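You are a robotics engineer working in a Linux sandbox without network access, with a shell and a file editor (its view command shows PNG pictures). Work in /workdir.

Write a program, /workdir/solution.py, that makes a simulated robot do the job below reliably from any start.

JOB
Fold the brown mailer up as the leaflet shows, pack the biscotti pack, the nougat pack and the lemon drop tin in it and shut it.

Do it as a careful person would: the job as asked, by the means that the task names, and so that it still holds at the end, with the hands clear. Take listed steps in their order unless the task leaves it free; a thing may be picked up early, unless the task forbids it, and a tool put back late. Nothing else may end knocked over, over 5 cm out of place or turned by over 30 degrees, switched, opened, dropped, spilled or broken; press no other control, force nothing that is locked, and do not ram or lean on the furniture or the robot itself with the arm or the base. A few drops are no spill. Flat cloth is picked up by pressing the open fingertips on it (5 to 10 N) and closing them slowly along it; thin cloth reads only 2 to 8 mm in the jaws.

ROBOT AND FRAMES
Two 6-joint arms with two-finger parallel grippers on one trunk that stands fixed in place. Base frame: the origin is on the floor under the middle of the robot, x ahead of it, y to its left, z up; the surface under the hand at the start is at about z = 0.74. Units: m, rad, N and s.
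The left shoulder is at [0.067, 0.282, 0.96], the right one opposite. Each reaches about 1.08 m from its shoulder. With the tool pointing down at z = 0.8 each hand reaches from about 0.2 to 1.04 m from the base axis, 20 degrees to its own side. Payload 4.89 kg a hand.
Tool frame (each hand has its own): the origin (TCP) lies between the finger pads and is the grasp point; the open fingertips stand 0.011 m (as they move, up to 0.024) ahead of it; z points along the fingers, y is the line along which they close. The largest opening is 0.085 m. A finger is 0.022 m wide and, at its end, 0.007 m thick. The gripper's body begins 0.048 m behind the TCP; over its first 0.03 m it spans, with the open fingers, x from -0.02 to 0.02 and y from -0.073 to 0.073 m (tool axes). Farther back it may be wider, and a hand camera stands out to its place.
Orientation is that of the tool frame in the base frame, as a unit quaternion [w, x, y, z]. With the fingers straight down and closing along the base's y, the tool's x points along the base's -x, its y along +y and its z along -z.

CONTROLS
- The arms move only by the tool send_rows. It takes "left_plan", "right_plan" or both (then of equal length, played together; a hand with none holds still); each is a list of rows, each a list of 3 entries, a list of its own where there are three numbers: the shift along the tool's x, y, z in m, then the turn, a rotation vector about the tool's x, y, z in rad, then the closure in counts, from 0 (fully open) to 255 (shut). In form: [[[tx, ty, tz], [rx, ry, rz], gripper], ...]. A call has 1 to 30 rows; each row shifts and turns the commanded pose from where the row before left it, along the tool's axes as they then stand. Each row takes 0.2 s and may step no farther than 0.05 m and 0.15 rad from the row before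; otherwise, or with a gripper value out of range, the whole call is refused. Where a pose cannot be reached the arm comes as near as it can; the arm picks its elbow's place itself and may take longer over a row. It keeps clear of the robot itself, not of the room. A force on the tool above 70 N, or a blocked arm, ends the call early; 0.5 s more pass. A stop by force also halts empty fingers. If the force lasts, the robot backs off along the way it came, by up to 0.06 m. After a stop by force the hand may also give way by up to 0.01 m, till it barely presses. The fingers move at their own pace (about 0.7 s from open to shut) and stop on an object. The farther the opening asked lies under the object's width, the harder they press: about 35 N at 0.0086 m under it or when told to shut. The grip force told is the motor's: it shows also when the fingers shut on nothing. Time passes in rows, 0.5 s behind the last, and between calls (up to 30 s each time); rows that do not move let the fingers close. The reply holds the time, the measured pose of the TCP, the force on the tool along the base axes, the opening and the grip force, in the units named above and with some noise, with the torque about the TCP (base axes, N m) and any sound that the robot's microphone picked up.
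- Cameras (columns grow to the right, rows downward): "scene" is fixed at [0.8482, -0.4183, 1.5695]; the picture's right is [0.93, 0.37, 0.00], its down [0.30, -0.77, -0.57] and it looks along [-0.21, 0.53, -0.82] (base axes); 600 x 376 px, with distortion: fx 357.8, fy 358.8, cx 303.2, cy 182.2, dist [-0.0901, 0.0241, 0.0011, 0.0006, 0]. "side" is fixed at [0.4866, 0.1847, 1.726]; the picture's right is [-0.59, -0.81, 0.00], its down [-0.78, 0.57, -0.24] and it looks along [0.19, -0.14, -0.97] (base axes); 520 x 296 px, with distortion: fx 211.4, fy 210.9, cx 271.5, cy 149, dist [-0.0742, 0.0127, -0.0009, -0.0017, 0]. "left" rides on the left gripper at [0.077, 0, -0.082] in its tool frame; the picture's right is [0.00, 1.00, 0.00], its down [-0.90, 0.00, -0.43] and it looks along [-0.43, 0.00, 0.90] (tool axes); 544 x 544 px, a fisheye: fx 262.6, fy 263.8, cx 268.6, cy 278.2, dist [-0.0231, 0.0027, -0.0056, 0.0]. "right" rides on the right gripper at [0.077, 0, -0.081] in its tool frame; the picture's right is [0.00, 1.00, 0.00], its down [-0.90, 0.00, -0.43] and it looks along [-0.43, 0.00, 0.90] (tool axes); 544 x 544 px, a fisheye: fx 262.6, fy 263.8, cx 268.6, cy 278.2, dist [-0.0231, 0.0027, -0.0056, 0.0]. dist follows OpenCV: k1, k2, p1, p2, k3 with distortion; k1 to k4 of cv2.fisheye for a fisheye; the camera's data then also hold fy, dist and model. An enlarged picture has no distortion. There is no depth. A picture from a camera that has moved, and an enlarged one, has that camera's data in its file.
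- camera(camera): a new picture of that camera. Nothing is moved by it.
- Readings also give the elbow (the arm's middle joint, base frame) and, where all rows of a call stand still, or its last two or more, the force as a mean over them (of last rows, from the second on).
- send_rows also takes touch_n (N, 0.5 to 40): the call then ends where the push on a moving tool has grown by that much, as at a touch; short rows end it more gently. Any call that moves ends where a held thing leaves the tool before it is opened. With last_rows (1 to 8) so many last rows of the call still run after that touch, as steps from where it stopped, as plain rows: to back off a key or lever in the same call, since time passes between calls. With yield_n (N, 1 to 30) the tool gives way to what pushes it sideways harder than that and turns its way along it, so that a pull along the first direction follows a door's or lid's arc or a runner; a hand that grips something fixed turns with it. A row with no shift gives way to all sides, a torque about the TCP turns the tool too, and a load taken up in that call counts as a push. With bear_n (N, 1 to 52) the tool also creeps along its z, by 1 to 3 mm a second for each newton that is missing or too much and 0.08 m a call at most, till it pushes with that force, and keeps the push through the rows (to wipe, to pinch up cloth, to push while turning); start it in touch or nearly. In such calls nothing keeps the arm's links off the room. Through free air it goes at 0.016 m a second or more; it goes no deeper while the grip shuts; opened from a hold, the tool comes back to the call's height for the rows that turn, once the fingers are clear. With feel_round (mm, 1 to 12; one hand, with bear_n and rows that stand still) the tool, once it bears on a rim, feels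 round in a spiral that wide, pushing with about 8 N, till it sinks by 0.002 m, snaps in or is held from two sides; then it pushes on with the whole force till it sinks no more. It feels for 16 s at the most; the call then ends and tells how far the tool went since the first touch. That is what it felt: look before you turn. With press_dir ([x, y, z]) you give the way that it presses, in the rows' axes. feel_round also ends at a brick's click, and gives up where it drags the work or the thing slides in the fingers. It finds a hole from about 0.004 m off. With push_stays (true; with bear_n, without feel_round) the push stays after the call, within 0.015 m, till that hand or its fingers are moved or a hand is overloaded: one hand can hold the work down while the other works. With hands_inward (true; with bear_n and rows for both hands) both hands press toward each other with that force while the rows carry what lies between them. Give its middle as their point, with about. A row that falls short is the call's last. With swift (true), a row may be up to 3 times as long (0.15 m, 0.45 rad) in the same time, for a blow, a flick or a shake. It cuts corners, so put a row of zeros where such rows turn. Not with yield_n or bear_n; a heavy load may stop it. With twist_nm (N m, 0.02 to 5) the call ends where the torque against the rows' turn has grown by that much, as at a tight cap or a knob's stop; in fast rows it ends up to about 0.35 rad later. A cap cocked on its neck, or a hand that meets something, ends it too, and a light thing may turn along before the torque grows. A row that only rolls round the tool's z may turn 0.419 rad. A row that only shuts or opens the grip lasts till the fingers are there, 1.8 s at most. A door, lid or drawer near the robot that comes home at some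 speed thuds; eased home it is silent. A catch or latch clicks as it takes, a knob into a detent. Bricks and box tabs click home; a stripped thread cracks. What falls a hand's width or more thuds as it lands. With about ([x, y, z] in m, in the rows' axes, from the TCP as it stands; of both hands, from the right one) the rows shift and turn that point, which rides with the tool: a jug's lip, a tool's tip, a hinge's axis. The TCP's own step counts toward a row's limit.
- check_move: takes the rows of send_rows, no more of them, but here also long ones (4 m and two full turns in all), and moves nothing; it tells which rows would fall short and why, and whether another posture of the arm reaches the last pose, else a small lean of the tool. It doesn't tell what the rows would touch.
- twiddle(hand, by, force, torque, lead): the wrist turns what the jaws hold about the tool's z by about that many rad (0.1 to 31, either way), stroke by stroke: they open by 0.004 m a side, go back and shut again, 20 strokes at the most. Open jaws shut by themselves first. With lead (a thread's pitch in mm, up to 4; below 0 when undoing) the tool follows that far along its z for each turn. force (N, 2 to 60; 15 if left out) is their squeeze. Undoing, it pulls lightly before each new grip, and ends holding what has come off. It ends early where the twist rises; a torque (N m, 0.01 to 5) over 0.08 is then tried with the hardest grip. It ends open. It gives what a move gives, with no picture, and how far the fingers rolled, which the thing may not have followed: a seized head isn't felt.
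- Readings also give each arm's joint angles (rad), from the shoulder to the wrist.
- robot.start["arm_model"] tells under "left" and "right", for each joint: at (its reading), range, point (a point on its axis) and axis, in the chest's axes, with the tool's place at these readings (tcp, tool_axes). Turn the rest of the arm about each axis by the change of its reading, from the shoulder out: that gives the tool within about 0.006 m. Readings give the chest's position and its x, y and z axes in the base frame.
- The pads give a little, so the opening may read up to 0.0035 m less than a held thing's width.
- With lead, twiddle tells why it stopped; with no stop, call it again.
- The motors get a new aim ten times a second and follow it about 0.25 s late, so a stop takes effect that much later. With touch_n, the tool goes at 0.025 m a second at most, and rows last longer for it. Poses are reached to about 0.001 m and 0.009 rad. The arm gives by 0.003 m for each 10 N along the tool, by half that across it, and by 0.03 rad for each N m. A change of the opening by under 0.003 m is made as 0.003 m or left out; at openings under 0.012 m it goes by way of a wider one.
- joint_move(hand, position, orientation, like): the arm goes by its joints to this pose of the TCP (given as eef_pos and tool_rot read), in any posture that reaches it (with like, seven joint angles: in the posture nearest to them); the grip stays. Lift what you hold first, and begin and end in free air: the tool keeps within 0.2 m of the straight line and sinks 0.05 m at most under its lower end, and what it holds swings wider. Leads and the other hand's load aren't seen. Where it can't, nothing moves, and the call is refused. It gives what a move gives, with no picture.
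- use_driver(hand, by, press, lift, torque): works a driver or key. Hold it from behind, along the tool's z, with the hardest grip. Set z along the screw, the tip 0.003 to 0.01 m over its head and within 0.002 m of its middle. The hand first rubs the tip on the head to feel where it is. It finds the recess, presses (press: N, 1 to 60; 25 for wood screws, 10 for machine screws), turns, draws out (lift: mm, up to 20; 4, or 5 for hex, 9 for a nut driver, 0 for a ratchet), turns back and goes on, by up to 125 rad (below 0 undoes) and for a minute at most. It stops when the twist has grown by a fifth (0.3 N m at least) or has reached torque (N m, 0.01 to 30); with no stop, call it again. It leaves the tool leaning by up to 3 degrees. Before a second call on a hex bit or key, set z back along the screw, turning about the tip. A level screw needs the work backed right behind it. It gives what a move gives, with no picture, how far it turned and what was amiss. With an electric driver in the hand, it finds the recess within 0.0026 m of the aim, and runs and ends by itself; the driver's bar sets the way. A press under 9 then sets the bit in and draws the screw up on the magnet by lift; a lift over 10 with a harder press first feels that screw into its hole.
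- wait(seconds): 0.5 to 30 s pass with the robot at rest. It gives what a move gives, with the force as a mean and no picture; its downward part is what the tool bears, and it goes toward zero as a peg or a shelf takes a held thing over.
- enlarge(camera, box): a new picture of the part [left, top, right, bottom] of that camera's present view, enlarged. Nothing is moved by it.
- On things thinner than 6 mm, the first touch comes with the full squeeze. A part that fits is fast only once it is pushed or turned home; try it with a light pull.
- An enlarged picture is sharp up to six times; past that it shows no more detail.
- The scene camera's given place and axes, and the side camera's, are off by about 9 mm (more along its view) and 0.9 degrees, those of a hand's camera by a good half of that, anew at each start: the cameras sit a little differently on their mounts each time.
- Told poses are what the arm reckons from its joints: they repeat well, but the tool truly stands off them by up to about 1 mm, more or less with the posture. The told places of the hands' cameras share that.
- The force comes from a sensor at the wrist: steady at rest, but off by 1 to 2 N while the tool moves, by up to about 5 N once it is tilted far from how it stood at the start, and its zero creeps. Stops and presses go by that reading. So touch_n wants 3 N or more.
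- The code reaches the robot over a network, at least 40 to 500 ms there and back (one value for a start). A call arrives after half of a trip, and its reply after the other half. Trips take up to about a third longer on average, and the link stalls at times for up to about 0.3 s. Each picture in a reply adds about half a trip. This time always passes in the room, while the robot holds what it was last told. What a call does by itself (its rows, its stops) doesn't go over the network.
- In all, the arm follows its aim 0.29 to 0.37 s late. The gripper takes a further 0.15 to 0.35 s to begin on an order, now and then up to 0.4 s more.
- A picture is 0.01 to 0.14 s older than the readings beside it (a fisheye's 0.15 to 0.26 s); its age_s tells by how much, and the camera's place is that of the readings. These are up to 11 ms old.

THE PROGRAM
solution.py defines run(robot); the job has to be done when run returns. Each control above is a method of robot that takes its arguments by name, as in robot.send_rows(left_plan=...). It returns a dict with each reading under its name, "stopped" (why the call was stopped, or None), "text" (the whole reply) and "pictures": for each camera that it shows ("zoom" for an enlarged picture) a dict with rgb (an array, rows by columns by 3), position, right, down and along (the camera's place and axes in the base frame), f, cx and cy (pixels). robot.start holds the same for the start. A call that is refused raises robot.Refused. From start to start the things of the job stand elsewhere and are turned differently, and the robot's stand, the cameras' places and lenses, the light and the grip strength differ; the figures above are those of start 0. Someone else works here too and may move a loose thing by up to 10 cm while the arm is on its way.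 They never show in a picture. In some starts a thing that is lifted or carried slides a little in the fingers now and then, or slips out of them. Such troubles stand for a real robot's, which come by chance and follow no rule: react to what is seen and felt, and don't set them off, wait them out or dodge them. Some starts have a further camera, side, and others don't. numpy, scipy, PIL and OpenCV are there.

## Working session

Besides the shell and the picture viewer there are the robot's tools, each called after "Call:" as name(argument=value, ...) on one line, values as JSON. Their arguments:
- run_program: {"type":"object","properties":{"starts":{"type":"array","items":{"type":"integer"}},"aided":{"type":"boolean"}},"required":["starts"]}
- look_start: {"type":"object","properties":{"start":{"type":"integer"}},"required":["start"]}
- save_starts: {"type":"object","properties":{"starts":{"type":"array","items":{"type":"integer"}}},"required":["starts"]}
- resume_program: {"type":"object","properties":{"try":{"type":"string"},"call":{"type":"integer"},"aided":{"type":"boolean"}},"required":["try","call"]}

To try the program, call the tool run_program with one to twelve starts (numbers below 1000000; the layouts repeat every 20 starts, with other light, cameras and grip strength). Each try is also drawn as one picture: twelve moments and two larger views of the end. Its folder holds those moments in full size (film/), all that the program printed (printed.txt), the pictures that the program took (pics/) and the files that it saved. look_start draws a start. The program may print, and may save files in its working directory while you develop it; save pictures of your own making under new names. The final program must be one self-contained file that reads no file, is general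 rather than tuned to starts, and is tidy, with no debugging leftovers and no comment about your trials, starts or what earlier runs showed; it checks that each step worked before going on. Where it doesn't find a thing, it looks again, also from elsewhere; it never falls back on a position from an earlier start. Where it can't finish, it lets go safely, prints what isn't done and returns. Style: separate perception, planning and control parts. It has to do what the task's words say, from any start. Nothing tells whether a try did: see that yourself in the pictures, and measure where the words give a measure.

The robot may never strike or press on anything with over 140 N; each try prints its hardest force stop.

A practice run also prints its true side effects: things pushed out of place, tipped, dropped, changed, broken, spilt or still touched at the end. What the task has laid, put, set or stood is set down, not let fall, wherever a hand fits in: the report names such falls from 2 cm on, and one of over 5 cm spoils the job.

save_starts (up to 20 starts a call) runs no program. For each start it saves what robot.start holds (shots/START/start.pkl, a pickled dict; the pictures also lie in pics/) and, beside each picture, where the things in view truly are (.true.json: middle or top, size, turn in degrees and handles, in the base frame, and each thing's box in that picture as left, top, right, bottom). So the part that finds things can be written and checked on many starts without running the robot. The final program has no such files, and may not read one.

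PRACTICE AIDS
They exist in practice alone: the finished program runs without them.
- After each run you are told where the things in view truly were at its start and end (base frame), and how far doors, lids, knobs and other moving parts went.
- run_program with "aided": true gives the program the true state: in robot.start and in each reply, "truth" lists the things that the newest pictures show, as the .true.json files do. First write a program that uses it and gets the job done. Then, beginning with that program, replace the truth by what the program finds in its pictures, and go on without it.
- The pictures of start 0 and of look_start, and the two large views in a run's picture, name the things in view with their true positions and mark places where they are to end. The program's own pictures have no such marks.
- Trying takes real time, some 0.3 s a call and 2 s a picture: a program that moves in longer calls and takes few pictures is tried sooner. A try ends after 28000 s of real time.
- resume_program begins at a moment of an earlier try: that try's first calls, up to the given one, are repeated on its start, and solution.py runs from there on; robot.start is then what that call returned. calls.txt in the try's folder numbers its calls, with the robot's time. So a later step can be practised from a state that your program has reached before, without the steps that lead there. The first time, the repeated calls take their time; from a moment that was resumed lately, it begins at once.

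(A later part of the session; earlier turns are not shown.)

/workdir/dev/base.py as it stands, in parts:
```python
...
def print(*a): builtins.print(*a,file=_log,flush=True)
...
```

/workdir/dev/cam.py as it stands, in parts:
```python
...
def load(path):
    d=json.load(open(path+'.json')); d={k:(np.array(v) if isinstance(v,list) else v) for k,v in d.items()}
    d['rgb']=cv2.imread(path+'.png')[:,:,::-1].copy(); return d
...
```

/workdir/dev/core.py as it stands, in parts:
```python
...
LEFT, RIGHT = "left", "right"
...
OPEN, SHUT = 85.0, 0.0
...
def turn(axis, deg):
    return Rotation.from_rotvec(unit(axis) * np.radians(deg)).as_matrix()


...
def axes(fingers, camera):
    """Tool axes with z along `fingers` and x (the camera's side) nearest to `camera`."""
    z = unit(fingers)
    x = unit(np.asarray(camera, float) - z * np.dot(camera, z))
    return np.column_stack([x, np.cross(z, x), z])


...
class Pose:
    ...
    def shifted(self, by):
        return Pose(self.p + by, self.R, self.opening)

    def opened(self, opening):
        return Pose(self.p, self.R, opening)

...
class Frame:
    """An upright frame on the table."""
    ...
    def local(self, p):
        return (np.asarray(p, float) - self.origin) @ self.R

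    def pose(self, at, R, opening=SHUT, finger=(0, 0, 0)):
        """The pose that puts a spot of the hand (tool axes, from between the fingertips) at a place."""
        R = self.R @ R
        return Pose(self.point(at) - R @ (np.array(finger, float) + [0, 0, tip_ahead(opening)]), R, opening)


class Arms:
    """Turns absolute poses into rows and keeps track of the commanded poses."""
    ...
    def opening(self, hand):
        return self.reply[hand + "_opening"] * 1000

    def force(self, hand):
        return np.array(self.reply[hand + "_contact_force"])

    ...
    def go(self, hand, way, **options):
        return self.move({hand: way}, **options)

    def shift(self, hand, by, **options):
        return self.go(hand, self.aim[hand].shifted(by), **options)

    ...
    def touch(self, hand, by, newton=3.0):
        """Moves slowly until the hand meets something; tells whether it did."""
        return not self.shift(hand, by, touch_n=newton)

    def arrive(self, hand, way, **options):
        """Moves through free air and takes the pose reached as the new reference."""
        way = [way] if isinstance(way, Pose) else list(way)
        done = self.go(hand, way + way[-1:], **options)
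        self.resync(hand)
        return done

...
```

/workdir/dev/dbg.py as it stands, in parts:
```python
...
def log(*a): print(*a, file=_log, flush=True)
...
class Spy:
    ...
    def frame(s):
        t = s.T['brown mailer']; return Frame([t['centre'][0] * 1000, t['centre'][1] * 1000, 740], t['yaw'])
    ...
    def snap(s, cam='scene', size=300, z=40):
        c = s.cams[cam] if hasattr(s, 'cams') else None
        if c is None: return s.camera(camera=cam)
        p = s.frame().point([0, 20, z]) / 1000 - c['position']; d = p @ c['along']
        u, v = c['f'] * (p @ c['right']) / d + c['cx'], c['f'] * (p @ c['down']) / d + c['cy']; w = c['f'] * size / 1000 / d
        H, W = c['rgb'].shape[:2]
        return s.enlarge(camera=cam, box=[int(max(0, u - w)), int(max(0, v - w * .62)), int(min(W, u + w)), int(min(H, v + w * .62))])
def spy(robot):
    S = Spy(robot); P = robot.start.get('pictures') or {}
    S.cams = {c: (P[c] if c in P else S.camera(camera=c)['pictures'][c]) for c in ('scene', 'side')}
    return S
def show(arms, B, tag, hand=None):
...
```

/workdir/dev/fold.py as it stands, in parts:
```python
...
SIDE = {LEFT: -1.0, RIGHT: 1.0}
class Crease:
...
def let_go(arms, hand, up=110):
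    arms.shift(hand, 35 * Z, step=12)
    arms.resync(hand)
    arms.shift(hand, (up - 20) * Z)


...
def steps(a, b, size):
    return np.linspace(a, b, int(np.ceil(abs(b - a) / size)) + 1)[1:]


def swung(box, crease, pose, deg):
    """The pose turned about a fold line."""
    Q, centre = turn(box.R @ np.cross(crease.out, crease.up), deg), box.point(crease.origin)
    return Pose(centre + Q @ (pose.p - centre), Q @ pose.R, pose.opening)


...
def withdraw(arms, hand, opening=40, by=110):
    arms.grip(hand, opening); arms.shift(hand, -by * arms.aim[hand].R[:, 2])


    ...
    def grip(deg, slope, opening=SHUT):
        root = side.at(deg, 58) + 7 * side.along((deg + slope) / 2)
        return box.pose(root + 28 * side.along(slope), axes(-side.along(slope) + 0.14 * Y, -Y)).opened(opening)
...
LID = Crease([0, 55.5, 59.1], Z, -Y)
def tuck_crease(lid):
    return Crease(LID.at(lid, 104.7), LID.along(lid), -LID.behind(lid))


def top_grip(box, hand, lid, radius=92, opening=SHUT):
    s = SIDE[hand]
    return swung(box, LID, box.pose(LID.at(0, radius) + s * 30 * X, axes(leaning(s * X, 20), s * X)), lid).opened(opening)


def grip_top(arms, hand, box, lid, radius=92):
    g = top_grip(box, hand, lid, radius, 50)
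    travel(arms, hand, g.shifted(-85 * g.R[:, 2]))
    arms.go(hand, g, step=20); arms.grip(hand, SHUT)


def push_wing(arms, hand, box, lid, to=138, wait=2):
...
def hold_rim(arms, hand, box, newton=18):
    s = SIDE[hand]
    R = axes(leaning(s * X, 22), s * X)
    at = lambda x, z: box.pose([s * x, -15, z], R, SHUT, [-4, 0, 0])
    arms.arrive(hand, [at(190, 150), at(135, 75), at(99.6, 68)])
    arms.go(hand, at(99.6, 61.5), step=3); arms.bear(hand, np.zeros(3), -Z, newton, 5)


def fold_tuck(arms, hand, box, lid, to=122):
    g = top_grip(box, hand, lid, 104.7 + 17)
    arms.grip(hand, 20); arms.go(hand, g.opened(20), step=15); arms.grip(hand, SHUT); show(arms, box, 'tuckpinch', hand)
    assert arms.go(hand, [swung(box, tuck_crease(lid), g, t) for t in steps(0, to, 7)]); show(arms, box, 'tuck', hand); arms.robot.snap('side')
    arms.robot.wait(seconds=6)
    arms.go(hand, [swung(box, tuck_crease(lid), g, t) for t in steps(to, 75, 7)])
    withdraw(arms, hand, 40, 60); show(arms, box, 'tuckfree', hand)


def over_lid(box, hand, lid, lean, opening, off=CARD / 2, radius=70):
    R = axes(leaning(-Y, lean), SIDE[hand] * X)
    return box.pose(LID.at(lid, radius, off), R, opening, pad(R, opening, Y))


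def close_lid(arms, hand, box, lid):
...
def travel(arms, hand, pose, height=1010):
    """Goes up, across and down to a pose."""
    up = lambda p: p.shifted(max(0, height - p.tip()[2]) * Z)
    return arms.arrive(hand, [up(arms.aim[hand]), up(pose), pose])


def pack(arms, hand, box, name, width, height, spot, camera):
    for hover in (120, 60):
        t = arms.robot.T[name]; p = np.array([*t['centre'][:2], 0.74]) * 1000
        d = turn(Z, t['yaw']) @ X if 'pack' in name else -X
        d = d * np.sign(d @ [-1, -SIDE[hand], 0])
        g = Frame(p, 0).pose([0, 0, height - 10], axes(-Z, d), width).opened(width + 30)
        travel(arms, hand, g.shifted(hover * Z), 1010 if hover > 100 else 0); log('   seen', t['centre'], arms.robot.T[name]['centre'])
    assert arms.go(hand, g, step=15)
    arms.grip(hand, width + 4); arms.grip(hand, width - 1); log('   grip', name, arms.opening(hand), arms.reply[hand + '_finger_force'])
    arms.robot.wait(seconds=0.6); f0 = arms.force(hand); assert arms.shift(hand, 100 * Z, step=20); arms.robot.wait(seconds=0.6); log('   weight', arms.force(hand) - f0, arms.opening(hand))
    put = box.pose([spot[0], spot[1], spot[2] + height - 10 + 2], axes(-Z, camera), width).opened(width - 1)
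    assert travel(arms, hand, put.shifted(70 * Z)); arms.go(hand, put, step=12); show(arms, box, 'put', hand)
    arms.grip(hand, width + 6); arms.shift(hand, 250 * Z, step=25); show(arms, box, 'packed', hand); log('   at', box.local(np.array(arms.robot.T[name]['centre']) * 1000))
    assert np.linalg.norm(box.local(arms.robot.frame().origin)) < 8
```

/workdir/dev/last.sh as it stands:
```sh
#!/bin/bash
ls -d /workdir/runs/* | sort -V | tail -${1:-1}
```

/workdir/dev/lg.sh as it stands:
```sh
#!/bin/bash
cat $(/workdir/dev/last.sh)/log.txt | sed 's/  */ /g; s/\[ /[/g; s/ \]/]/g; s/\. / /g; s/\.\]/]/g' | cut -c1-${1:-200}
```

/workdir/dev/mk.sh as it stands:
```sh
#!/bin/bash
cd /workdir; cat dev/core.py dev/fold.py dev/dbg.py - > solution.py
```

```bash
cd /workdir; echo ------; sed -n '/^def run/,$p' runs/044_start18/solution.py; echo -----; sed -n '/^def run/,$p' runs/042_start18/solution.py
```

```text
------
def run(robot):
    S = spy(robot); A = Arms(S); S.camera(camera='side'); S.camera(camera='scene'); B = S.frame()
    travel(A, RIGHT, B.pose([250, -50, 270], axes(-Z, -Y), OPEN))
    pack(A, LEFT, B, 'biscotti pack', 38, 22, (-24, -2, 2.8), -X); B = S.frame()
    pack(A, LEFT, B, 'nougat pack', 30, 18, (-24, -2, 24.8), -X)
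    travel(A, LEFT, B.pose([-250, -50, 270], axes(-Z, -Y), OPEN)); B = S.frame()
    pack(A, RIGHT, B, 'lemon drop tin', 46, 21, (59, -1, 3.8), X); S.snap('side'); B = S.frame()
    grip_top(A, RIGHT, B, -19); show(A, B, 'top', RIGHT); A.grip(LEFT, 0)
    push_wing(A, LEFT, B, -19)
    withdraw(A, RIGHT, 40, 100); travel(A, RIGHT, B.pose([250, -20, 270], axes(-Z, X), SHUT))
    grip_top(A, LEFT, B, -19); push_wing(A, RIGHT, B, -19); B = S.frame()
    hold_rim(A, RIGHT, B); show(A, B, 'rim', RIGHT); B = S.frame()
    fold_tuck(A, LEFT, B, -19); S.snap(); B = S.frame()
    close_lid(A, LEFT, B, -19); S.wait(seconds=8); show(A, B, 'held', LEFT); S.snap()
    A.shift(LEFT, 120 * Z, step=10); let_go(A, RIGHT); show(A, B, 'free', LEFT); A.shift(RIGHT, B.R @ [150, -150, 50]); S.wait(seconds=8); S.snap(); show(A, B, 'end', LEFT)
-----
def run(robot):
    S = spy(robot); A = Arms(S); B = S.frame(); A.aim[LEFT].opening = 0
    A.go(LEFT, lid_grip(B, LEFT, 92).shifted(-1.0 * Z))
    roll(A, RIGHT, B); lock(A, RIGHT, B, True); B = S.frame()
    assert S.T['right wall top']['now'] > 78
    raise_side(A, LEFT, B, [0, 0, 46]); B = S.frame()
    roll(A, LEFT, B); assert A.opening(LEFT) < 12; lock(A, LEFT, B, False); S.snap(); B = S.frame()
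    assert S.T['left wall top']['now'] > 78
    grip_top(A, RIGHT, B, 0); show(A, B, 'top', RIGHT)
    A.go(RIGHT, [top_grip(B, RIGHT, d) for d in steps(0, -42, 6)]); S.wait(seconds=4); show(A, B, 'back', RIGHT)
    A.go(RIGHT, [top_grip(B, RIGHT, d) for d in steps(-42, -20, 6)]); withdraw(A, RIGHT, 40, 100); show(A, B, 'lidfree', RIGHT)
    withdraw(A, LEFT, 30, 90); A.shift(LEFT, B.R @ [-100, 0, 120]); S.snap(); show(A, B, 'free', LEFT)
```

```bash
cd /workdir; ls runs/042_start18/pics | tail -5; ls runs/042_start18/; ls shots/18/pics; python3 - <<'E'
import json
for t in json.load(open('shots/18/pics/000_scene.true.json')): print(t) if 'now' not in t else None
E
```

```text
121_side.png
200_zoom.json
200_zoom.png
213_zoom.json
213_zoom.png
calls.txt
film
film.png
log.txt
pics
printed.txt
solution.py
000_left.json
000_left.png
000_left.true.json
000_right.json
000_right.png
000_right.true.json
000_scene.json
000_scene.png
000_scene.true.json
000_side.json
000_side.png
000_side.true.json
time_s
things
```

View /workdir/shots/18/pics/000_scene.png

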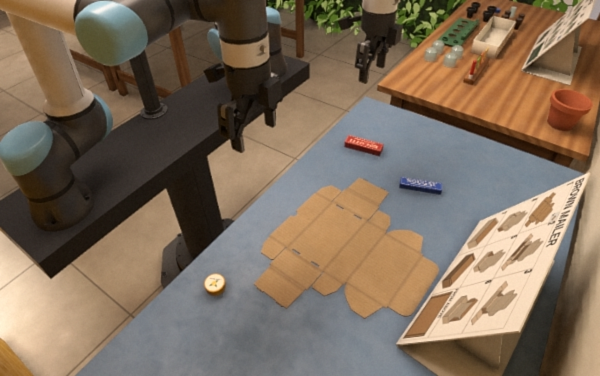

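View /workdir/runs/042_start18/pics/213_zoom.png

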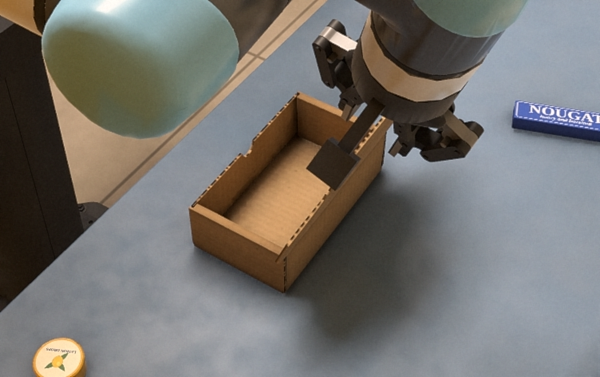

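```bash
cd /workdir; python3 - <<'E'
import json
for t in json.load(open('shots/18/pics/000_scene.true.json'))['things']: print(t) if 'now' not in t or 'tuck' in t['name'] else None
E
cat runs/044_start18/log.txt | cut -c1-220; cat runs/045_start18/log.txt | cut -c1-220; sed -n '/^def run/,$p' runs/045_start18/solution.py; sed -n '170,180p' runs/042_start18/calls.txt | cut -c1-150
```

```text
{'name': 'brown mailer', 'centre': [0.635, -0.072, 0.741], 'size': [0.196, 0.108, 0.003], 'yaw': -94.0, 'tilt': 0, 'foot_top_z': [0.74, 0.743], 'box': [286, 202, 367, 272]}
{'name': 'biscotti pack', 'centre': [0.548, 0.277, 0.751], 'size': [0.115, 0.038, 0.022], 'yaw': -170.0, 'tilt': 0, 'foot_top_z': [0.74, 0.762], 'box': [344, 135, 384, 157]}
{'name': 'brown mailer inside', 'top': [0.639, -0.072, 0.743], 'size': [0.152, 0.081], 'yaw': -94.0}
{'name': 'nougat pack', 'centre': [0.763, 0.211, 0.749], 'size': [0.115, 0.03, 0.018], 'yaw': 21.0, 'tilt': 0, 'foot_top_z': [0.74, 0.758], 'box': [399, 177, 442, 195]}
{'name': 'lemon drop tin', 'centre': [0.506, -0.341, 0.75], 'size': [0.046, 0.046, 0.021], 'yaw': -153.0, 'tilt': 0, 'foot_top_z': [0.74, 0.761], 'box': [204, 273, 225, 296]}
   seen [0.548, 0.277, 0.751] [0.548, 0.277, 0.751]
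   seen [0.548, 0.277, 0.751] [0.548, 0.277, 0.751]
   grip biscotti pack 39.699999999999996 8.0
  STOP 12 stopped in row 3 (left hand): the held thing left the tool; the commanded pose is now the measured one
start True True [0.548, 0.277, 0.751] -170.0 0 30.4 0.1 [-1.  -0.5 -0.3] [503.3 134.9 957.1]
120 True True [0.548, 0.277, 0.751] -170.0 0 68.5 0.0 [0.5 0.2 0. ] [547.7 276.7 878.5]
60 True True [0.548, 0.277, 0.751] -170.0 0 68.5 0.1 [ 0.5  0.5 -0.1] [547.9 277.6 818. ]
0 True True [0.509, 0.286, 0.751] -170.0 0 69.1 1.5 [-0.6  0.3  4.2] [548.7 277.2 759.7]
grip True True [0.512, 0.271, 0.751] -171.0 0 38.4 2.7 [0.5 0.3 0. ] [547.8 276.9 751.6]
lift True True [0.513, 0.271, 0.789] -170.0 5 38.1 2.1 [ 0.3  0.1 -0.9] [548.1 277.  792.3]
time: 371.8
left_eef_pos: [0.5481, 0.277, 0.8148]
left_tool_rot: [-0.001, -0.088, 0.996, 0.001]
left_contact_force: [0.3, 0.1, -0.9]
left_ft_torque: [-0.03, 0.02, 0.0]
left_opening: 0.0381
left_finger_force: 2.1
left_joint angles: [0.019, 0.344, 0.0, 2.112, 2.454, 1.573, 0.195]
left_elbow: [0.2031, 0.4099, 1.36]
right_eef_pos: [0.6986, -0.1299, 0.995]
right_tool_rot: [-0.002, -0.671, 0.702, 0.24]
right_contact_force: [2.1, 0.0, -0.7]
right_ft_torque: [0.09, 0.28, 0.11]
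right_opening: 0.04
right_finger_force: 0.1
right_joint angles: [0.103, 0.637, 0.0, 1.091, 1.412, 1.196, -1.482]
right_elbow: [0.311, -0.3869, 1.302]
left joints allow a turn about the tool's z of: [3.142, -2.793]
chest position: [0.0001, -0.0001, 0.9599]
chest axes: [[1.0, 0.0, 0.0], [0.0, 1.0, 0.0], [0.0, 0.0, 1.0]]
def run(robot):
    S = spy(robot); A = arms = Arms(S); hand = LEFT; name = 'biscotti pack'; width, height = 38, 22
    def note(tag):
        k = name in S.seen; S.camera(camera='left'); log(tag, k, name in S.seen, S.T[name]['centre'], S.T[name]['yaw'], S.T[name]['tilt'], A.opening(LEFT), A.reply['left_finger_force'], A.force(LEFT), A.measured(LEFT).tip())
    note('start')
    for hover in (120, 60, 0):
        t = S.T[name]; p = np.array([*t['centre'][:2], 0.74]) * 1000
        d = turn(Z, t['yaw']) @ X; d = d * np.sign(d @ [-1, -SIDE[hand], 0])
        g = Frame(p, 0).pose([0, 0, height - 10], axes(-Z, d), width).opened(width + 30)
        travel(arms, hand, g.shifted(hover * Z), 1010 if hover > 100 else 0); note(hover)
    arms.grip(hand, width + 4); arms.grip(hand, width - 1); note('grip'); arms.shift(hand, 40 * Z, step=10); note('lift')
    log(A.reply['text'])
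170 355.1 s send_rows
171 357.3 s send_rows
172 358.6 s send_rows
173 360.1 s send_rows
174 360.2 s enlarge
```

```bash
cd /workdir; python3 - <<'E'
s=open('dev/fold.py').read()
i=s.index('def pack(')
s=s[:i]+'''def pack(arms, hand, box, name, width, height, spot, camera):
    def grasp():
        t = arms.robot.T[name]; p = np.array([*t['centre'][:2], 0.74]) * 1000
        d = turn(Z, t['yaw']) @ X if 'pack' in name else -X
        d = d * np.sign(d @ [-1, -SIDE[hand], 0])
        return Frame(p, 0).pose([0, 0, height - 12], axes(-Z, d), width).opened(min(OPEN, width + 34))
    g = grasp(); travel(arms, hand, g.shifted(100 * Z))
    for _ in range(4):
        g = grasp(); arms.arrive(hand, g.shifted(35 * Z)); hit = arms.touch(hand, -35 * Z, 4); arms.robot.camera(camera=hand)
        off = np.linalg.norm(grasp().p - g.p); log('   down', name, hit, off)
        if off < 3 and not hit: break
        arms.shift(hand, 45 * Z)
    arms.grip(hand, width + 4); arms.grip(hand, width - 3); log('   grip', name, arms.opening(hand), arms.reply[hand + '_finger_force'])
    arms.robot.wait(seconds=0.6); f0 = arms.force(hand); assert arms.shift(hand, 100 * Z, step=20); arms.robot.wait(seconds=0.6); log('   weight', arms.force(hand) - f0, arms.opening(hand))
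    put = box.pose([spot[0], spot[1], spot[2] + height - 12 + 2], axes(-Z, camera), width).opened(width - 3)
    assert travel(arms, hand, put.shifted(70 * Z)); arms.robot.camera(camera=hand); log('   held', box.local(np.array(arms.robot.T[name]['centre']) * 1000), arms.robot.T[name]['yaw'])
    arms.go(hand, put, step=12); show(arms, box, 'put', hand)
    arms.grip(hand, width + 6); arms.shift(hand, 250 * Z, step=25); show(arms, box, 'packed', hand); log('   at', box.local(np.array(arms.robot.T[name]['centre']) * 1000))
    assert np.linalg.norm(box.local(arms.robot.frame().origin)) < 8
'''
open('dev/fold.py','w').write(s)
E
dev/mk.sh <<'E'
def run(robot):
    S = spy(robot); A = Arms(S); S.camera(camera='side'); S.camera(camera='scene'); B = S.frame()
    travel(A, RIGHT, B.pose([250, -50, 270], axes(-Z, -Y), OPEN))
    pack(A, LEFT, B, 'biscotti pack', 38, 22, (-24, -2, 2.8), -X); B = S.frame()
    pack(A, LEFT, B, 'nougat pack', 30, 18, (-24, -2, 24.8), -X)
    travel(A, LEFT, B.pose([-250, -50, 270], axes(-Z, -Y), OPEN)); B = S.frame()
    pack(A, RIGHT, B, 'lemon drop tin', 46, 21, (59, -1, 3.8), X); S.snap('side'); B = S.frame()
    grip_top(A, RIGHT, B, -19); show(A, B, 'top', RIGHT); A.grip(LEFT, 0)
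    push_wing(A, LEFT, B, -19)
    withdraw(A, RIGHT, 40, 100); travel(A, RIGHT, B.pose([250, -20, 270], axes(-Z, X), SHUT))
    grip_top(A, LEFT, B, -19); push_wing(A, RIGHT, B, -19); B = S.frame()
    hold_rim(A, RIGHT, B); show(A, B, 'rim', RIGHT); B = S.frame()
    fold_tuck(A, LEFT, B, -19); S.snap(); B = S.frame()
    close_lid(A, LEFT, B, -19); S.wait(seconds=8); show(A, B, 'held', LEFT); S.snap()
    A.shift(LEFT, 120 * Z, step=10); let_go(A, RIGHT); show(A, B, 'free', LEFT); A.shift(RIGHT, B.R @ [150, -150, 50]); S.wait(seconds=8); S.snap(); show(A, B, 'end', LEFT)
E
```

```text
(no output)
```

Call:
resume_program(try="runs/042_start18", call=174, aided=true)

```text
start 18: the program crashed; ended at 510 s after 80 calls; force stops 0; side effects: treat box flap is still touched; treat box right roll is still touched; picture: runs/046_start18/film.png
truly, at the start (base frame, m): brown mailer middle [0.635, -0.072, 0.741], turned -94.0 degrees; biscotti pack middle [0.548, 0.277, 0.751], turned -170.0 degrees; brown mailer inside top [0.639, -0.072, 0.743], turned -94.0 degrees; nougat pack middle [0.763, 0.211, 0.749], turned 21.0 degrees; lemon drop tin middle [0.506, -0.341, 0.75], turned -153.0 degrees; brown mailer left inner wall middle [0.648, 0.119, 0.741], turned to 0.0 degrees (shut 90.0, open 0.0); brown mailer left wall top middle [0.646, 0.088, 0.741], turned to 0.0 degrees (shut 90.0, open 0.0); brown mailer right front ear middle [0.545, -0.185, 0.741], turned to -0.0 degrees (shut 90.0, open 0.0); brown mailer left front ear middle [0.561, 0.052, 0.741], turned to -0.0 degrees (shut 90.0, open 0.0); brown mailer left outer wall middle [0.643, 0.055, 0.741], turned to -0.0 degrees (shut 90.0, open 0.0); brown mailer right outer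 wall middle [0.626, -0.199, 0.741], turned to -0.0 degrees (shut 90.0, open 0.0); brown mailer right wall top middle [0.624, -0.231, 0.741], turned to 0.0 degrees (shut 90.0, open 0.0); brown mailer front wall middle [0.552, -0.066, 0.741], turned to 0.0 degrees (shut 90.0, open 0.0); brown mailer right inner wall middle [0.622, -0.263, 0.741], turned to 0.0 degrees (shut 90.0, open 0.0); brown mailer left back ear middle [0.724, 0.041, 0.741], turned to 0.0 degrees (shut 90.0, open 0.0); brown mailer right back ear middle [0.708, -0.196, 0.741], turned to 0.0 degrees (shut 90.0, open 0.0)
truly, at the end (base frame, m): brown mailer middle [0.58, -0.059, 0.742], turned -89.0 degrees; biscotti pack middle [0.577, -0.034, 0.754], turned 91.0 degrees; brown mailer inside top [0.584, -0.059, 0.743], turned -89.0 degrees; nougat pack middle [0.578, -0.033, 0.774], turned -90.0 degrees; lemon drop tin middle [0.579, -0.117, 0.754], turned -62.0 degrees; brown mailer right wall top middle [0.581, -0.154, 0.8], turned to 86.0 degrees (shut 90.0, open 0.0); brown mailer tuck flap middle [0.634, -0.058, 0.902], turned to 102.0 degrees (shut 90.0, open 0.0); brown mailer right outer wall middle [0.581, -0.157, 0.771], turned to 89.6 degrees (shut 90.0, open 0.0); brown mailer right inner wall middle [0.581, -0.15, 0.771], turned to 93.3 degrees (shut 90.0, open 0.0); brown mailer left lid wing middle [0.627, 0.034, 0.856], turned to 76.0 degrees (shut 90.0, open 0.0); brown mailer lid middle [0.648, -0.058, 0.85], turned to -13.1 degrees (shut 90.0, open 0.0); brown mailer right lid wing middle [0.629, -0.15, 0.856], turned to 76.3 degrees (shut 90.0, open 0.0); brown mailer left wall top middle [0.579, 0.037, 0.799], turned to 93.5 degrees (shut 90.0, open 0.0); brown mailer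 front wall middle [0.526, -0.059, 0.77], turned to 89.4 degrees (shut 90.0, open 0.0); brown mailer back wall middle [0.635, -0.058, 0.771], turned to 89.2 degrees (shut 90.0, open 0.0); brown mailer left inner wall middle [0.579, 0.033, 0.771], turned to 85.7 degrees (shut 90.0, open 0.0)
truly, parts that move: brown mailer left inner wall turns from 90 (shut) to 0 (open) degrees: 0 at the start, 0 to 85.7 on the way, 85.7 at the end; brown mailer left wall top turns from 90 (shut) to 0 (open) degrees: 0 at the start, 0 to 93.6 on the way, 93.5 at the end; brown mailer right front ear turns from 90 (shut) to 0 (open) degrees: -0 at the start, -0 to -0 on the way, -0 at the end; brown mailer left front ear turns from 90 (shut) to 0 (open) degrees: -0 at the start, -0 to 89.5 on the way, 89.5 at the end; brown mailer left outer wall turns from 90 (shut) to 0 (open) degrees: -0 at the start, -0 to 89.5 on the way, 89.5 at the end; brown mailer right outer wall turns from 90 (shut) to 0 (open) degrees: -0 at the start, -0 to 89.6 on the way, 89.6 at the end; brown mailer right wall top turns from 90 (shut) to 0 (open) degrees: 0 at the start, 0 to 86 on the way, 86 at the end; brown mailer front wall turns from 90 (shut) to 0 (open) degrees: 0 at the start, 0 to 89.4 on the way, 89.4 at the end
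Traceback (most recent call last):
  File "solution.py", line 583, in run
    fold_tuck(A, LEFT, B, -19); S.snap(); B = S.frame()
    ~~~~~~~~~^^^^^^^^^^^^^^^^^
  File "solution.py", line 474, in fold_tuck
    assert arms.go(hand, [swung(box, tuck_crease(lid), g, t) for t in steps(0, to, 7)]); show(arms, box, 'tuck', hand); arms.robot.snap('side')
           ~~~~~~~^^^^^^^^^^^^^^^^^^^^^^^^^^^^^^^^^^^^^^^^^^^^^^^^^^^^^^^^^^^^^^^^^^^^^
AssertionError
```

```bash
cd /workdir; dev/lg.sh 230; ls runs/046_start18/film
```

```text
 down biscotti pack False 80.8084154033477
 down biscotti pack False 0.0
 grip biscotti pack 37.6 7.6
 weight [0.1 -0.3 -1] 37.6
 held [-24 -1.6 84] 91.0
 21 put L[-24.2 -2.1 15.6] w38 F[-0.3 0.4 -0.8] RF[-0.4 0.5 -1.1] box[0 0] 0 | b=89 f=89 Lin=86 Lout=90 Ltop=94 lid=-19 Rin=93 Rout=90 Rtop=86
 23 packed L[-24.6 -2.3 266.3] w44 F[-0.1 0.2 -0.2] RF[-0.3 0.9 -1] box[0 0] 0 | b=89 f=89 Lin=86 Lout=90 Ltop=94 lid=-19 Rin=93 Rtop=86
 at [-24 -1.6 14]
 down nougat pack False 0.0
 grip nougat pack 29.1 8.2
 weight [-0.3 -0.1 -1.2] 29.1
 held [-25 -1.6 105] -89.0
 35 put L[-23.6 -1.7 32.6] w29 F[-0.3 0.3 -0.6] RF[-0.7 0.7 -0.6] box[0 0] 0 | b=89 f=89 Lin=86 Lout=90 Ltop=94 lid=-19 Rin=93 Rout=90 Rtop=86
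 37 packed L[-22.9 -2.8 283.3] w36 F[-0.1 0.7 -0.5] RF[-0.7 0.7 -0.6] box[0 0] 0 | b=89 f=89 Lin=86 Lout=90 Ltop=94 lid=-19 Rout=90 Rtop=86
 at [-25 -1.6 34]
 down lemon drop tin False 0.0
 grip lemon drop tin 45.6 17.1
 weight [0.4 0.3 -0.5] 45.6
 held [59 -1 86] -62.0
 50 put R[58.7 -1 14.7] w46 F[-0.5 0.3 -0.4] LF[-0.3 0.3 -0.4] box[0 0] 0 | b=89 f=89 LbE=90 LfE=90 Lin=86 Ltop=94 lid=-19 Rin=93 Rout=90 Rtop=86
 52 packed R[60.1 -0.5 265.7] w52 F[-0.8 0.2 -0.7] LF[-0.4 0.2 -0.4] box[1 1] 1 | b=89 f=89 LfE=90 Ltop=94 lid=-19 Rin=93 Rout=90 Rtop=86
 at [60 1 13]
 56 top R[29.1 84.9 145.8] w3 F[0.6 1.4 -0.5] LF[-0.3 0.3 -0.4] box[0 0] 0 | b=89 f=89 LbE=90 Ltop=94 lid=-18 Rin=93 Rout=90 Rtop=86
 60 wing L[-70.8 48.9 123.7] w0 F[-1.8 -1.3 -0.4] RF[1.7 2.7 -0.5] box[1 1] 0 | b=90 LbE=90 LfE=90 Lin=86 LlidW=136 Lout=90 Ltop=94 lid=-18 Rtop=86
 62 wingfree L[-180.5 70.4 181] w0 F[-0 -0.2 -0.2] RF[1.3 2.4 -0.7] box[0 1] 0 | b=90 f=89 LbE=90 LlidW=76 Ltop=94 lid=-18 Rin=93 Rout=90 Rtop=86
 71 wing R[70.7 48.8 124.5] w0 F[1.7 -0.8 -1.4] LF[-2.2 1 0] box[-1 1] 0 | b=90 f=89 LbE=90 LlidW=76 Ltop=94 lid=-19 Rin=93 RlidW=137 Rout=90 Rtop=86
 73 wingfree R[179.6 70.4 181.7] w0 F[0.1 1.6 -1.6] LF[-0.9 0.5 0.6] box[-1 1] 0 | b=90 LbE=90 LfE=90 Lin=86 LlidW=76 Lout=90 Ltop=94 lid=-19 RlidW=76 Rtop=86
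 76 rim R[103.4 -14.6 58] w0 F[0.8 -3.8 17.8] LF[0.1 0.8 0.2] box[0 0] 0 | b=90 f=89 LbE=90 LlidW=76 Ltop=94 lid=-18 Rin=93 RlidW=76 Rout=90 Rtop=86
 79 tuckpinch L[-30.4 94 174.4] w3 F[-0.4 -0.2 -0.3] RF[0.6 -2.9 17.5] box[0 0] 0 | b=90 f=89 LbE=90 LlidW=76 Ltop=94 lid=-19 Rin=93 RlidW=76 Rout=90 Rtop=86
 STOP 80 stopped in row 18 (left hand): the arm was blocked (forearm on something outside); the commanded pose is now the measured one
00_360s.png
01_360s.png
02_361s.png
03_361s.png
04_380s.png
05_401s.png
06_425s.png
07_450s.png
08_475s.png
09_475s.png
10_500s.png
11_510s.png
```

View /workdir/runs/046_start18/film.png

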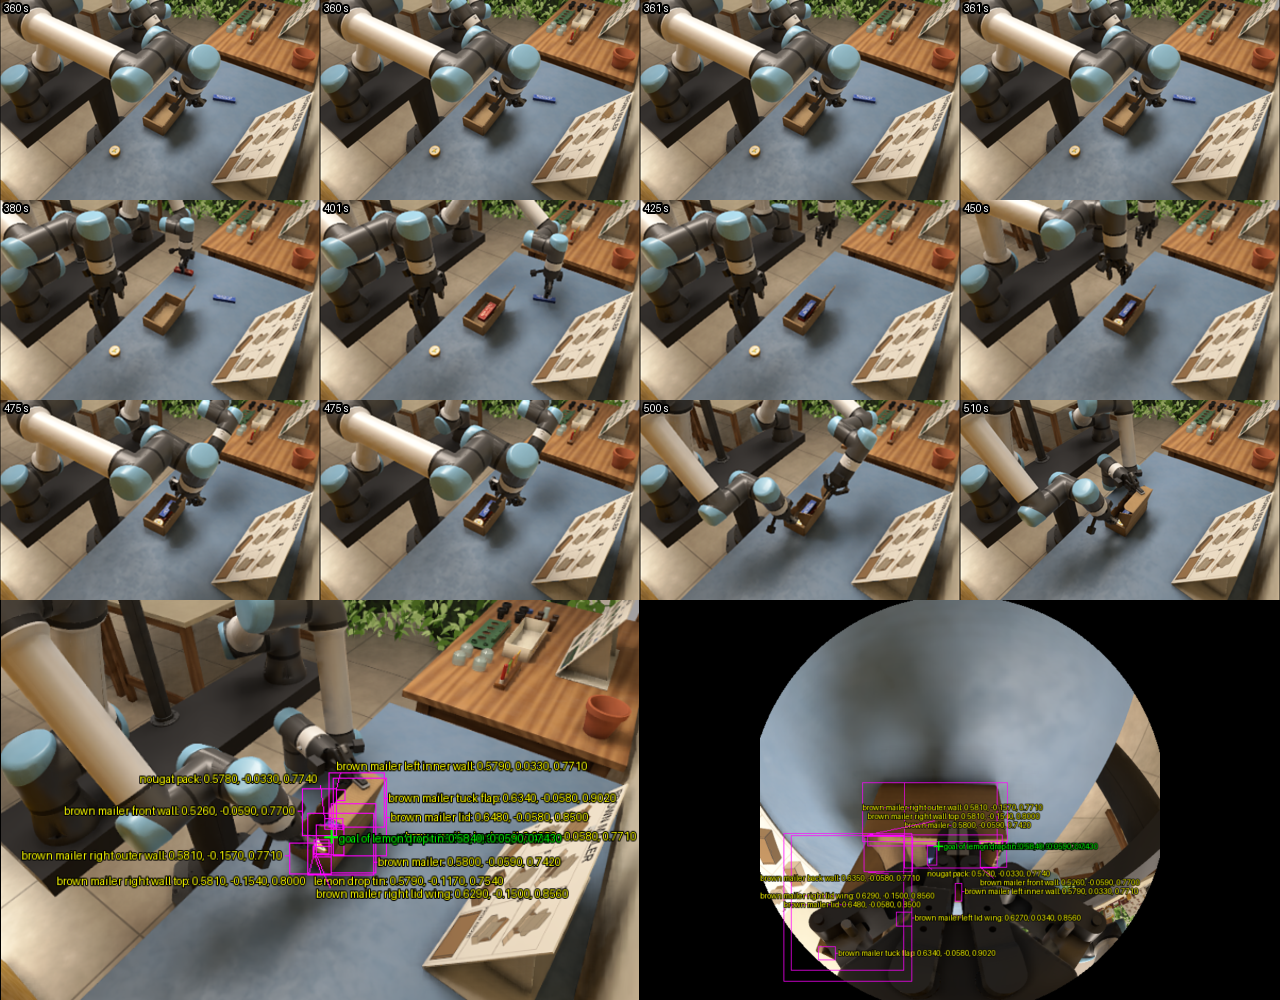

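```bash
cd /workdir; tail -8 runs/046_start18/calls.txt
python3 - <<'E'
s=open('dev/fold.py').read()
i=s.index('def fold_tuck('); j=s.index('def over_lid(')
s=s[:i]+'''def fold_tuck(arms, hand, box, lid, to=112, back=-36):
    g = top_grip(box, hand, 0, 104.7 + 17)
    at = lambda lid, tuck: swung(box, LID, swung(box, tuck_crease(0), g, tuck), lid)
    arms.grip(hand, 20); arms.go(hand, at(lid, 0).opened(20), step=15); arms.grip(hand, SHUT); show(arms, box, 'tuckpinch', hand)
    assert arms.go(hand, [at(np.interp(t, [0, to], [lid, back]), t) for t in steps(0, to, 7)]); show(arms, box, 'tuck', hand)
    arms.robot.wait(seconds=6)
    arms.go(hand, [at(np.interp(t, [68, to], [lid, back]), t) for t in steps(to, 68, 7)])
    withdraw(arms, hand, 40, 60); show(arms, box, 'tuckfree', hand)


'''+s[j:]
open('dev/fold.py','w').write(s)
E
dev/mk.sh <<'E'
def run(robot):
    S = spy(robot); A = Arms(S); B = S.frame(); A.aim[LEFT].opening = 0;  A.aim[RIGHT].opening = 0
    fold_tuck(A, LEFT, B, -19); S.snap(); B = S.frame()
    close_lid(A, LEFT, B, S.T['lid']['now']); S.wait(seconds=8); show(A, B, 'held', LEFT); S.snap()
    A.shift(LEFT, 120 * Z, step=10); let_go(A, RIGHT); show(A, B, 'free', LEFT); A.shift(RIGHT, B.R @ [150, -150, 50]); S.wait(seconds=8); S.snap(); show(A, B, 'end', LEFT)
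E
```

```text
247 496.6 s send_rows
248 498.9 s send_rows
249 500.2 s send_rows
250 502.0 s send_rows
251 503.3 s send_rows
252 504.6 s send_rows
253 505.9 s send_rows
254 510.0 s send_rows
```

Call:
resume_program(try="runs/046_start18", call=250, aided=true)

```text
start 18: the program ran to its end; ended at 577 s after 36 calls; force stops 2, the hardest at 72 N; side effects: none; picture: runs/047_start18/film.png
truly, at the start (base frame, m): brown mailer middle [0.635, -0.072, 0.741], turned -94.0 degrees; biscotti pack middle [0.548, 0.277, 0.751], turned -170.0 degrees; brown mailer inside top [0.639, -0.072, 0.743], turned -94.0 degrees; nougat pack middle [0.763, 0.211, 0.749], turned 21.0 degrees; lemon drop tin middle [0.506, -0.341, 0.75], turned -153.0 degrees; brown mailer left inner wall middle [0.648, 0.119, 0.741], turned to 0.0 degrees (shut 90.0, open 0.0); brown mailer left wall top middle [0.646, 0.088, 0.741], turned to 0.0 degrees (shut 90.0, open 0.0); brown mailer right front ear middle [0.545, -0.185, 0.741], turned to -0.0 degrees (shut 90.0, open 0.0); brown mailer left front ear middle [0.561, 0.052, 0.741], turned to -0.0 degrees (shut 90.0, open 0.0); brown mailer left outer wall middle [0.643, 0.055, 0.741], turned to -0.0 degrees (shut 90.0, open 0.0); brown mailer right outer wall middle [0.626, -0.199, 0.741], turned to -0.0 degrees (shut 90.0, open 0.0); brown mailer right wall top middle [0.624, -0.231, 0.741], turned to 0.0 degrees (shut 90.0, open 0.0); brown mailer front wall middle [0.552, -0.066, 0.741], turned to 0.0 degrees (shut 90.0, open 0.0); brown mailer right inner wall middle [0.622, -0.263, 0.741], turned to 0.0 degrees (shut 90.0, open 0.0); brown mailer left back ear middle [0.724, 0.041, 0.741], turned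 to 0.0 degrees (shut 90.0, open 0.0); brown mailer right back ear middle [0.708, -0.196, 0.741], turned to 0.0 degrees (shut 90.0, open 0.0)
truly, at the end (base frame, m): brown mailer middle [0.533, -0.061, 0.742], turned -70.0 degrees; biscotti pack middle [0.521, -0.038, 0.754], turned 112.0 degrees; brown mailer inside top [0.536, -0.06, 0.743], turned -70.0 degrees; nougat pack middle [0.521, -0.037, 0.774], turned -68.0 degrees; lemon drop tin middle [0.551, -0.116, 0.754], turned -42.0 degrees; brown mailer tuck flap middle [0.552, -0.054, 0.913], turned to 63.8 degrees (shut 90.0, open 0.0); brown mailer lid middle [0.578, -0.045, 0.852], turned to 3.8 degrees (shut 90.0, open 0.0); brown mailer left lid wing middle [0.528, 0.037, 0.851], turned to 70.9 degrees (shut 90.0, open 0.0); brown mailer right lid wing middle [0.592, -0.14, 0.851], turned to 71.0 degrees (shut 90.0, open 0.0); brown mailer left wall top middle [0.5, 0.028, 0.799], turned to 94.9 degrees (shut 90.0, open 0.0); brown mailer right wall top middle [0.565, -0.151, 0.799], turned to 94.0 degrees (shut 90.0, open 0.0); brown mailer back wall middle [0.583, -0.043, 0.771], turned to 90.9 degrees (shut 90.0, open 0.0); brown mailer front wall middle [0.482, -0.08, 0.77], turned to 89.5 degrees (shut 90.0, open 0.0); brown mailer left inner wall middle [0.501, 0.025, 0.77], turned to 85.4 degrees (shut 90.0, open 0.0); brown mailer right inner wall middle [0.564, -0.147, 0.771], turned to 85.2 degrees (shut 90.0, open 0.0); brown mailer left outer wall middle [0.499, 0.031, 0.771], turned to 89.6 degrees (shut 90.0, open 0.0)
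truly, parts that move: brown mailer left inner wall turns from 90 (shut) to 0 (open) degrees: 0 at the start, 0 to 85.8 on the way, 85.4 at the end; brown mailer left wall top turns from 90 (shut) to 0 (open) degrees: 0 at the start, 0 to 95.6 on the way, 94.9 at the end; brown mailer right front ear turns from 90 (shut) to 0 (open) degrees: -0 at the start, -0 to -0 on the way, -0 at the end; brown mailer left front ear turns from 90 (shut) to 0 (open) degrees: -0 at the start, -0 to 89.5 on the way, 89.5 at the end; brown mailer left outer wall turns from 90 (shut) to 0 (open) degrees: -0 at the start, -0 to 89.6 on the way, 89.6 at the end; brown mailer right outer wall turns from 90 (shut) to 0 (open) degrees: -0 at the start, -0 to 90 on the way, 89.5 at the end; brown mailer right wall top turns from 90 (shut) to 0 (open) degrees: 0 at the start, 0 to 96.1 on the way, 94 at the end; brown mailer front wall turns from 90 (shut) to 0 (open) degrees: 0 at the start, 0 to 89.5 on the way, 89.5 at the end
```

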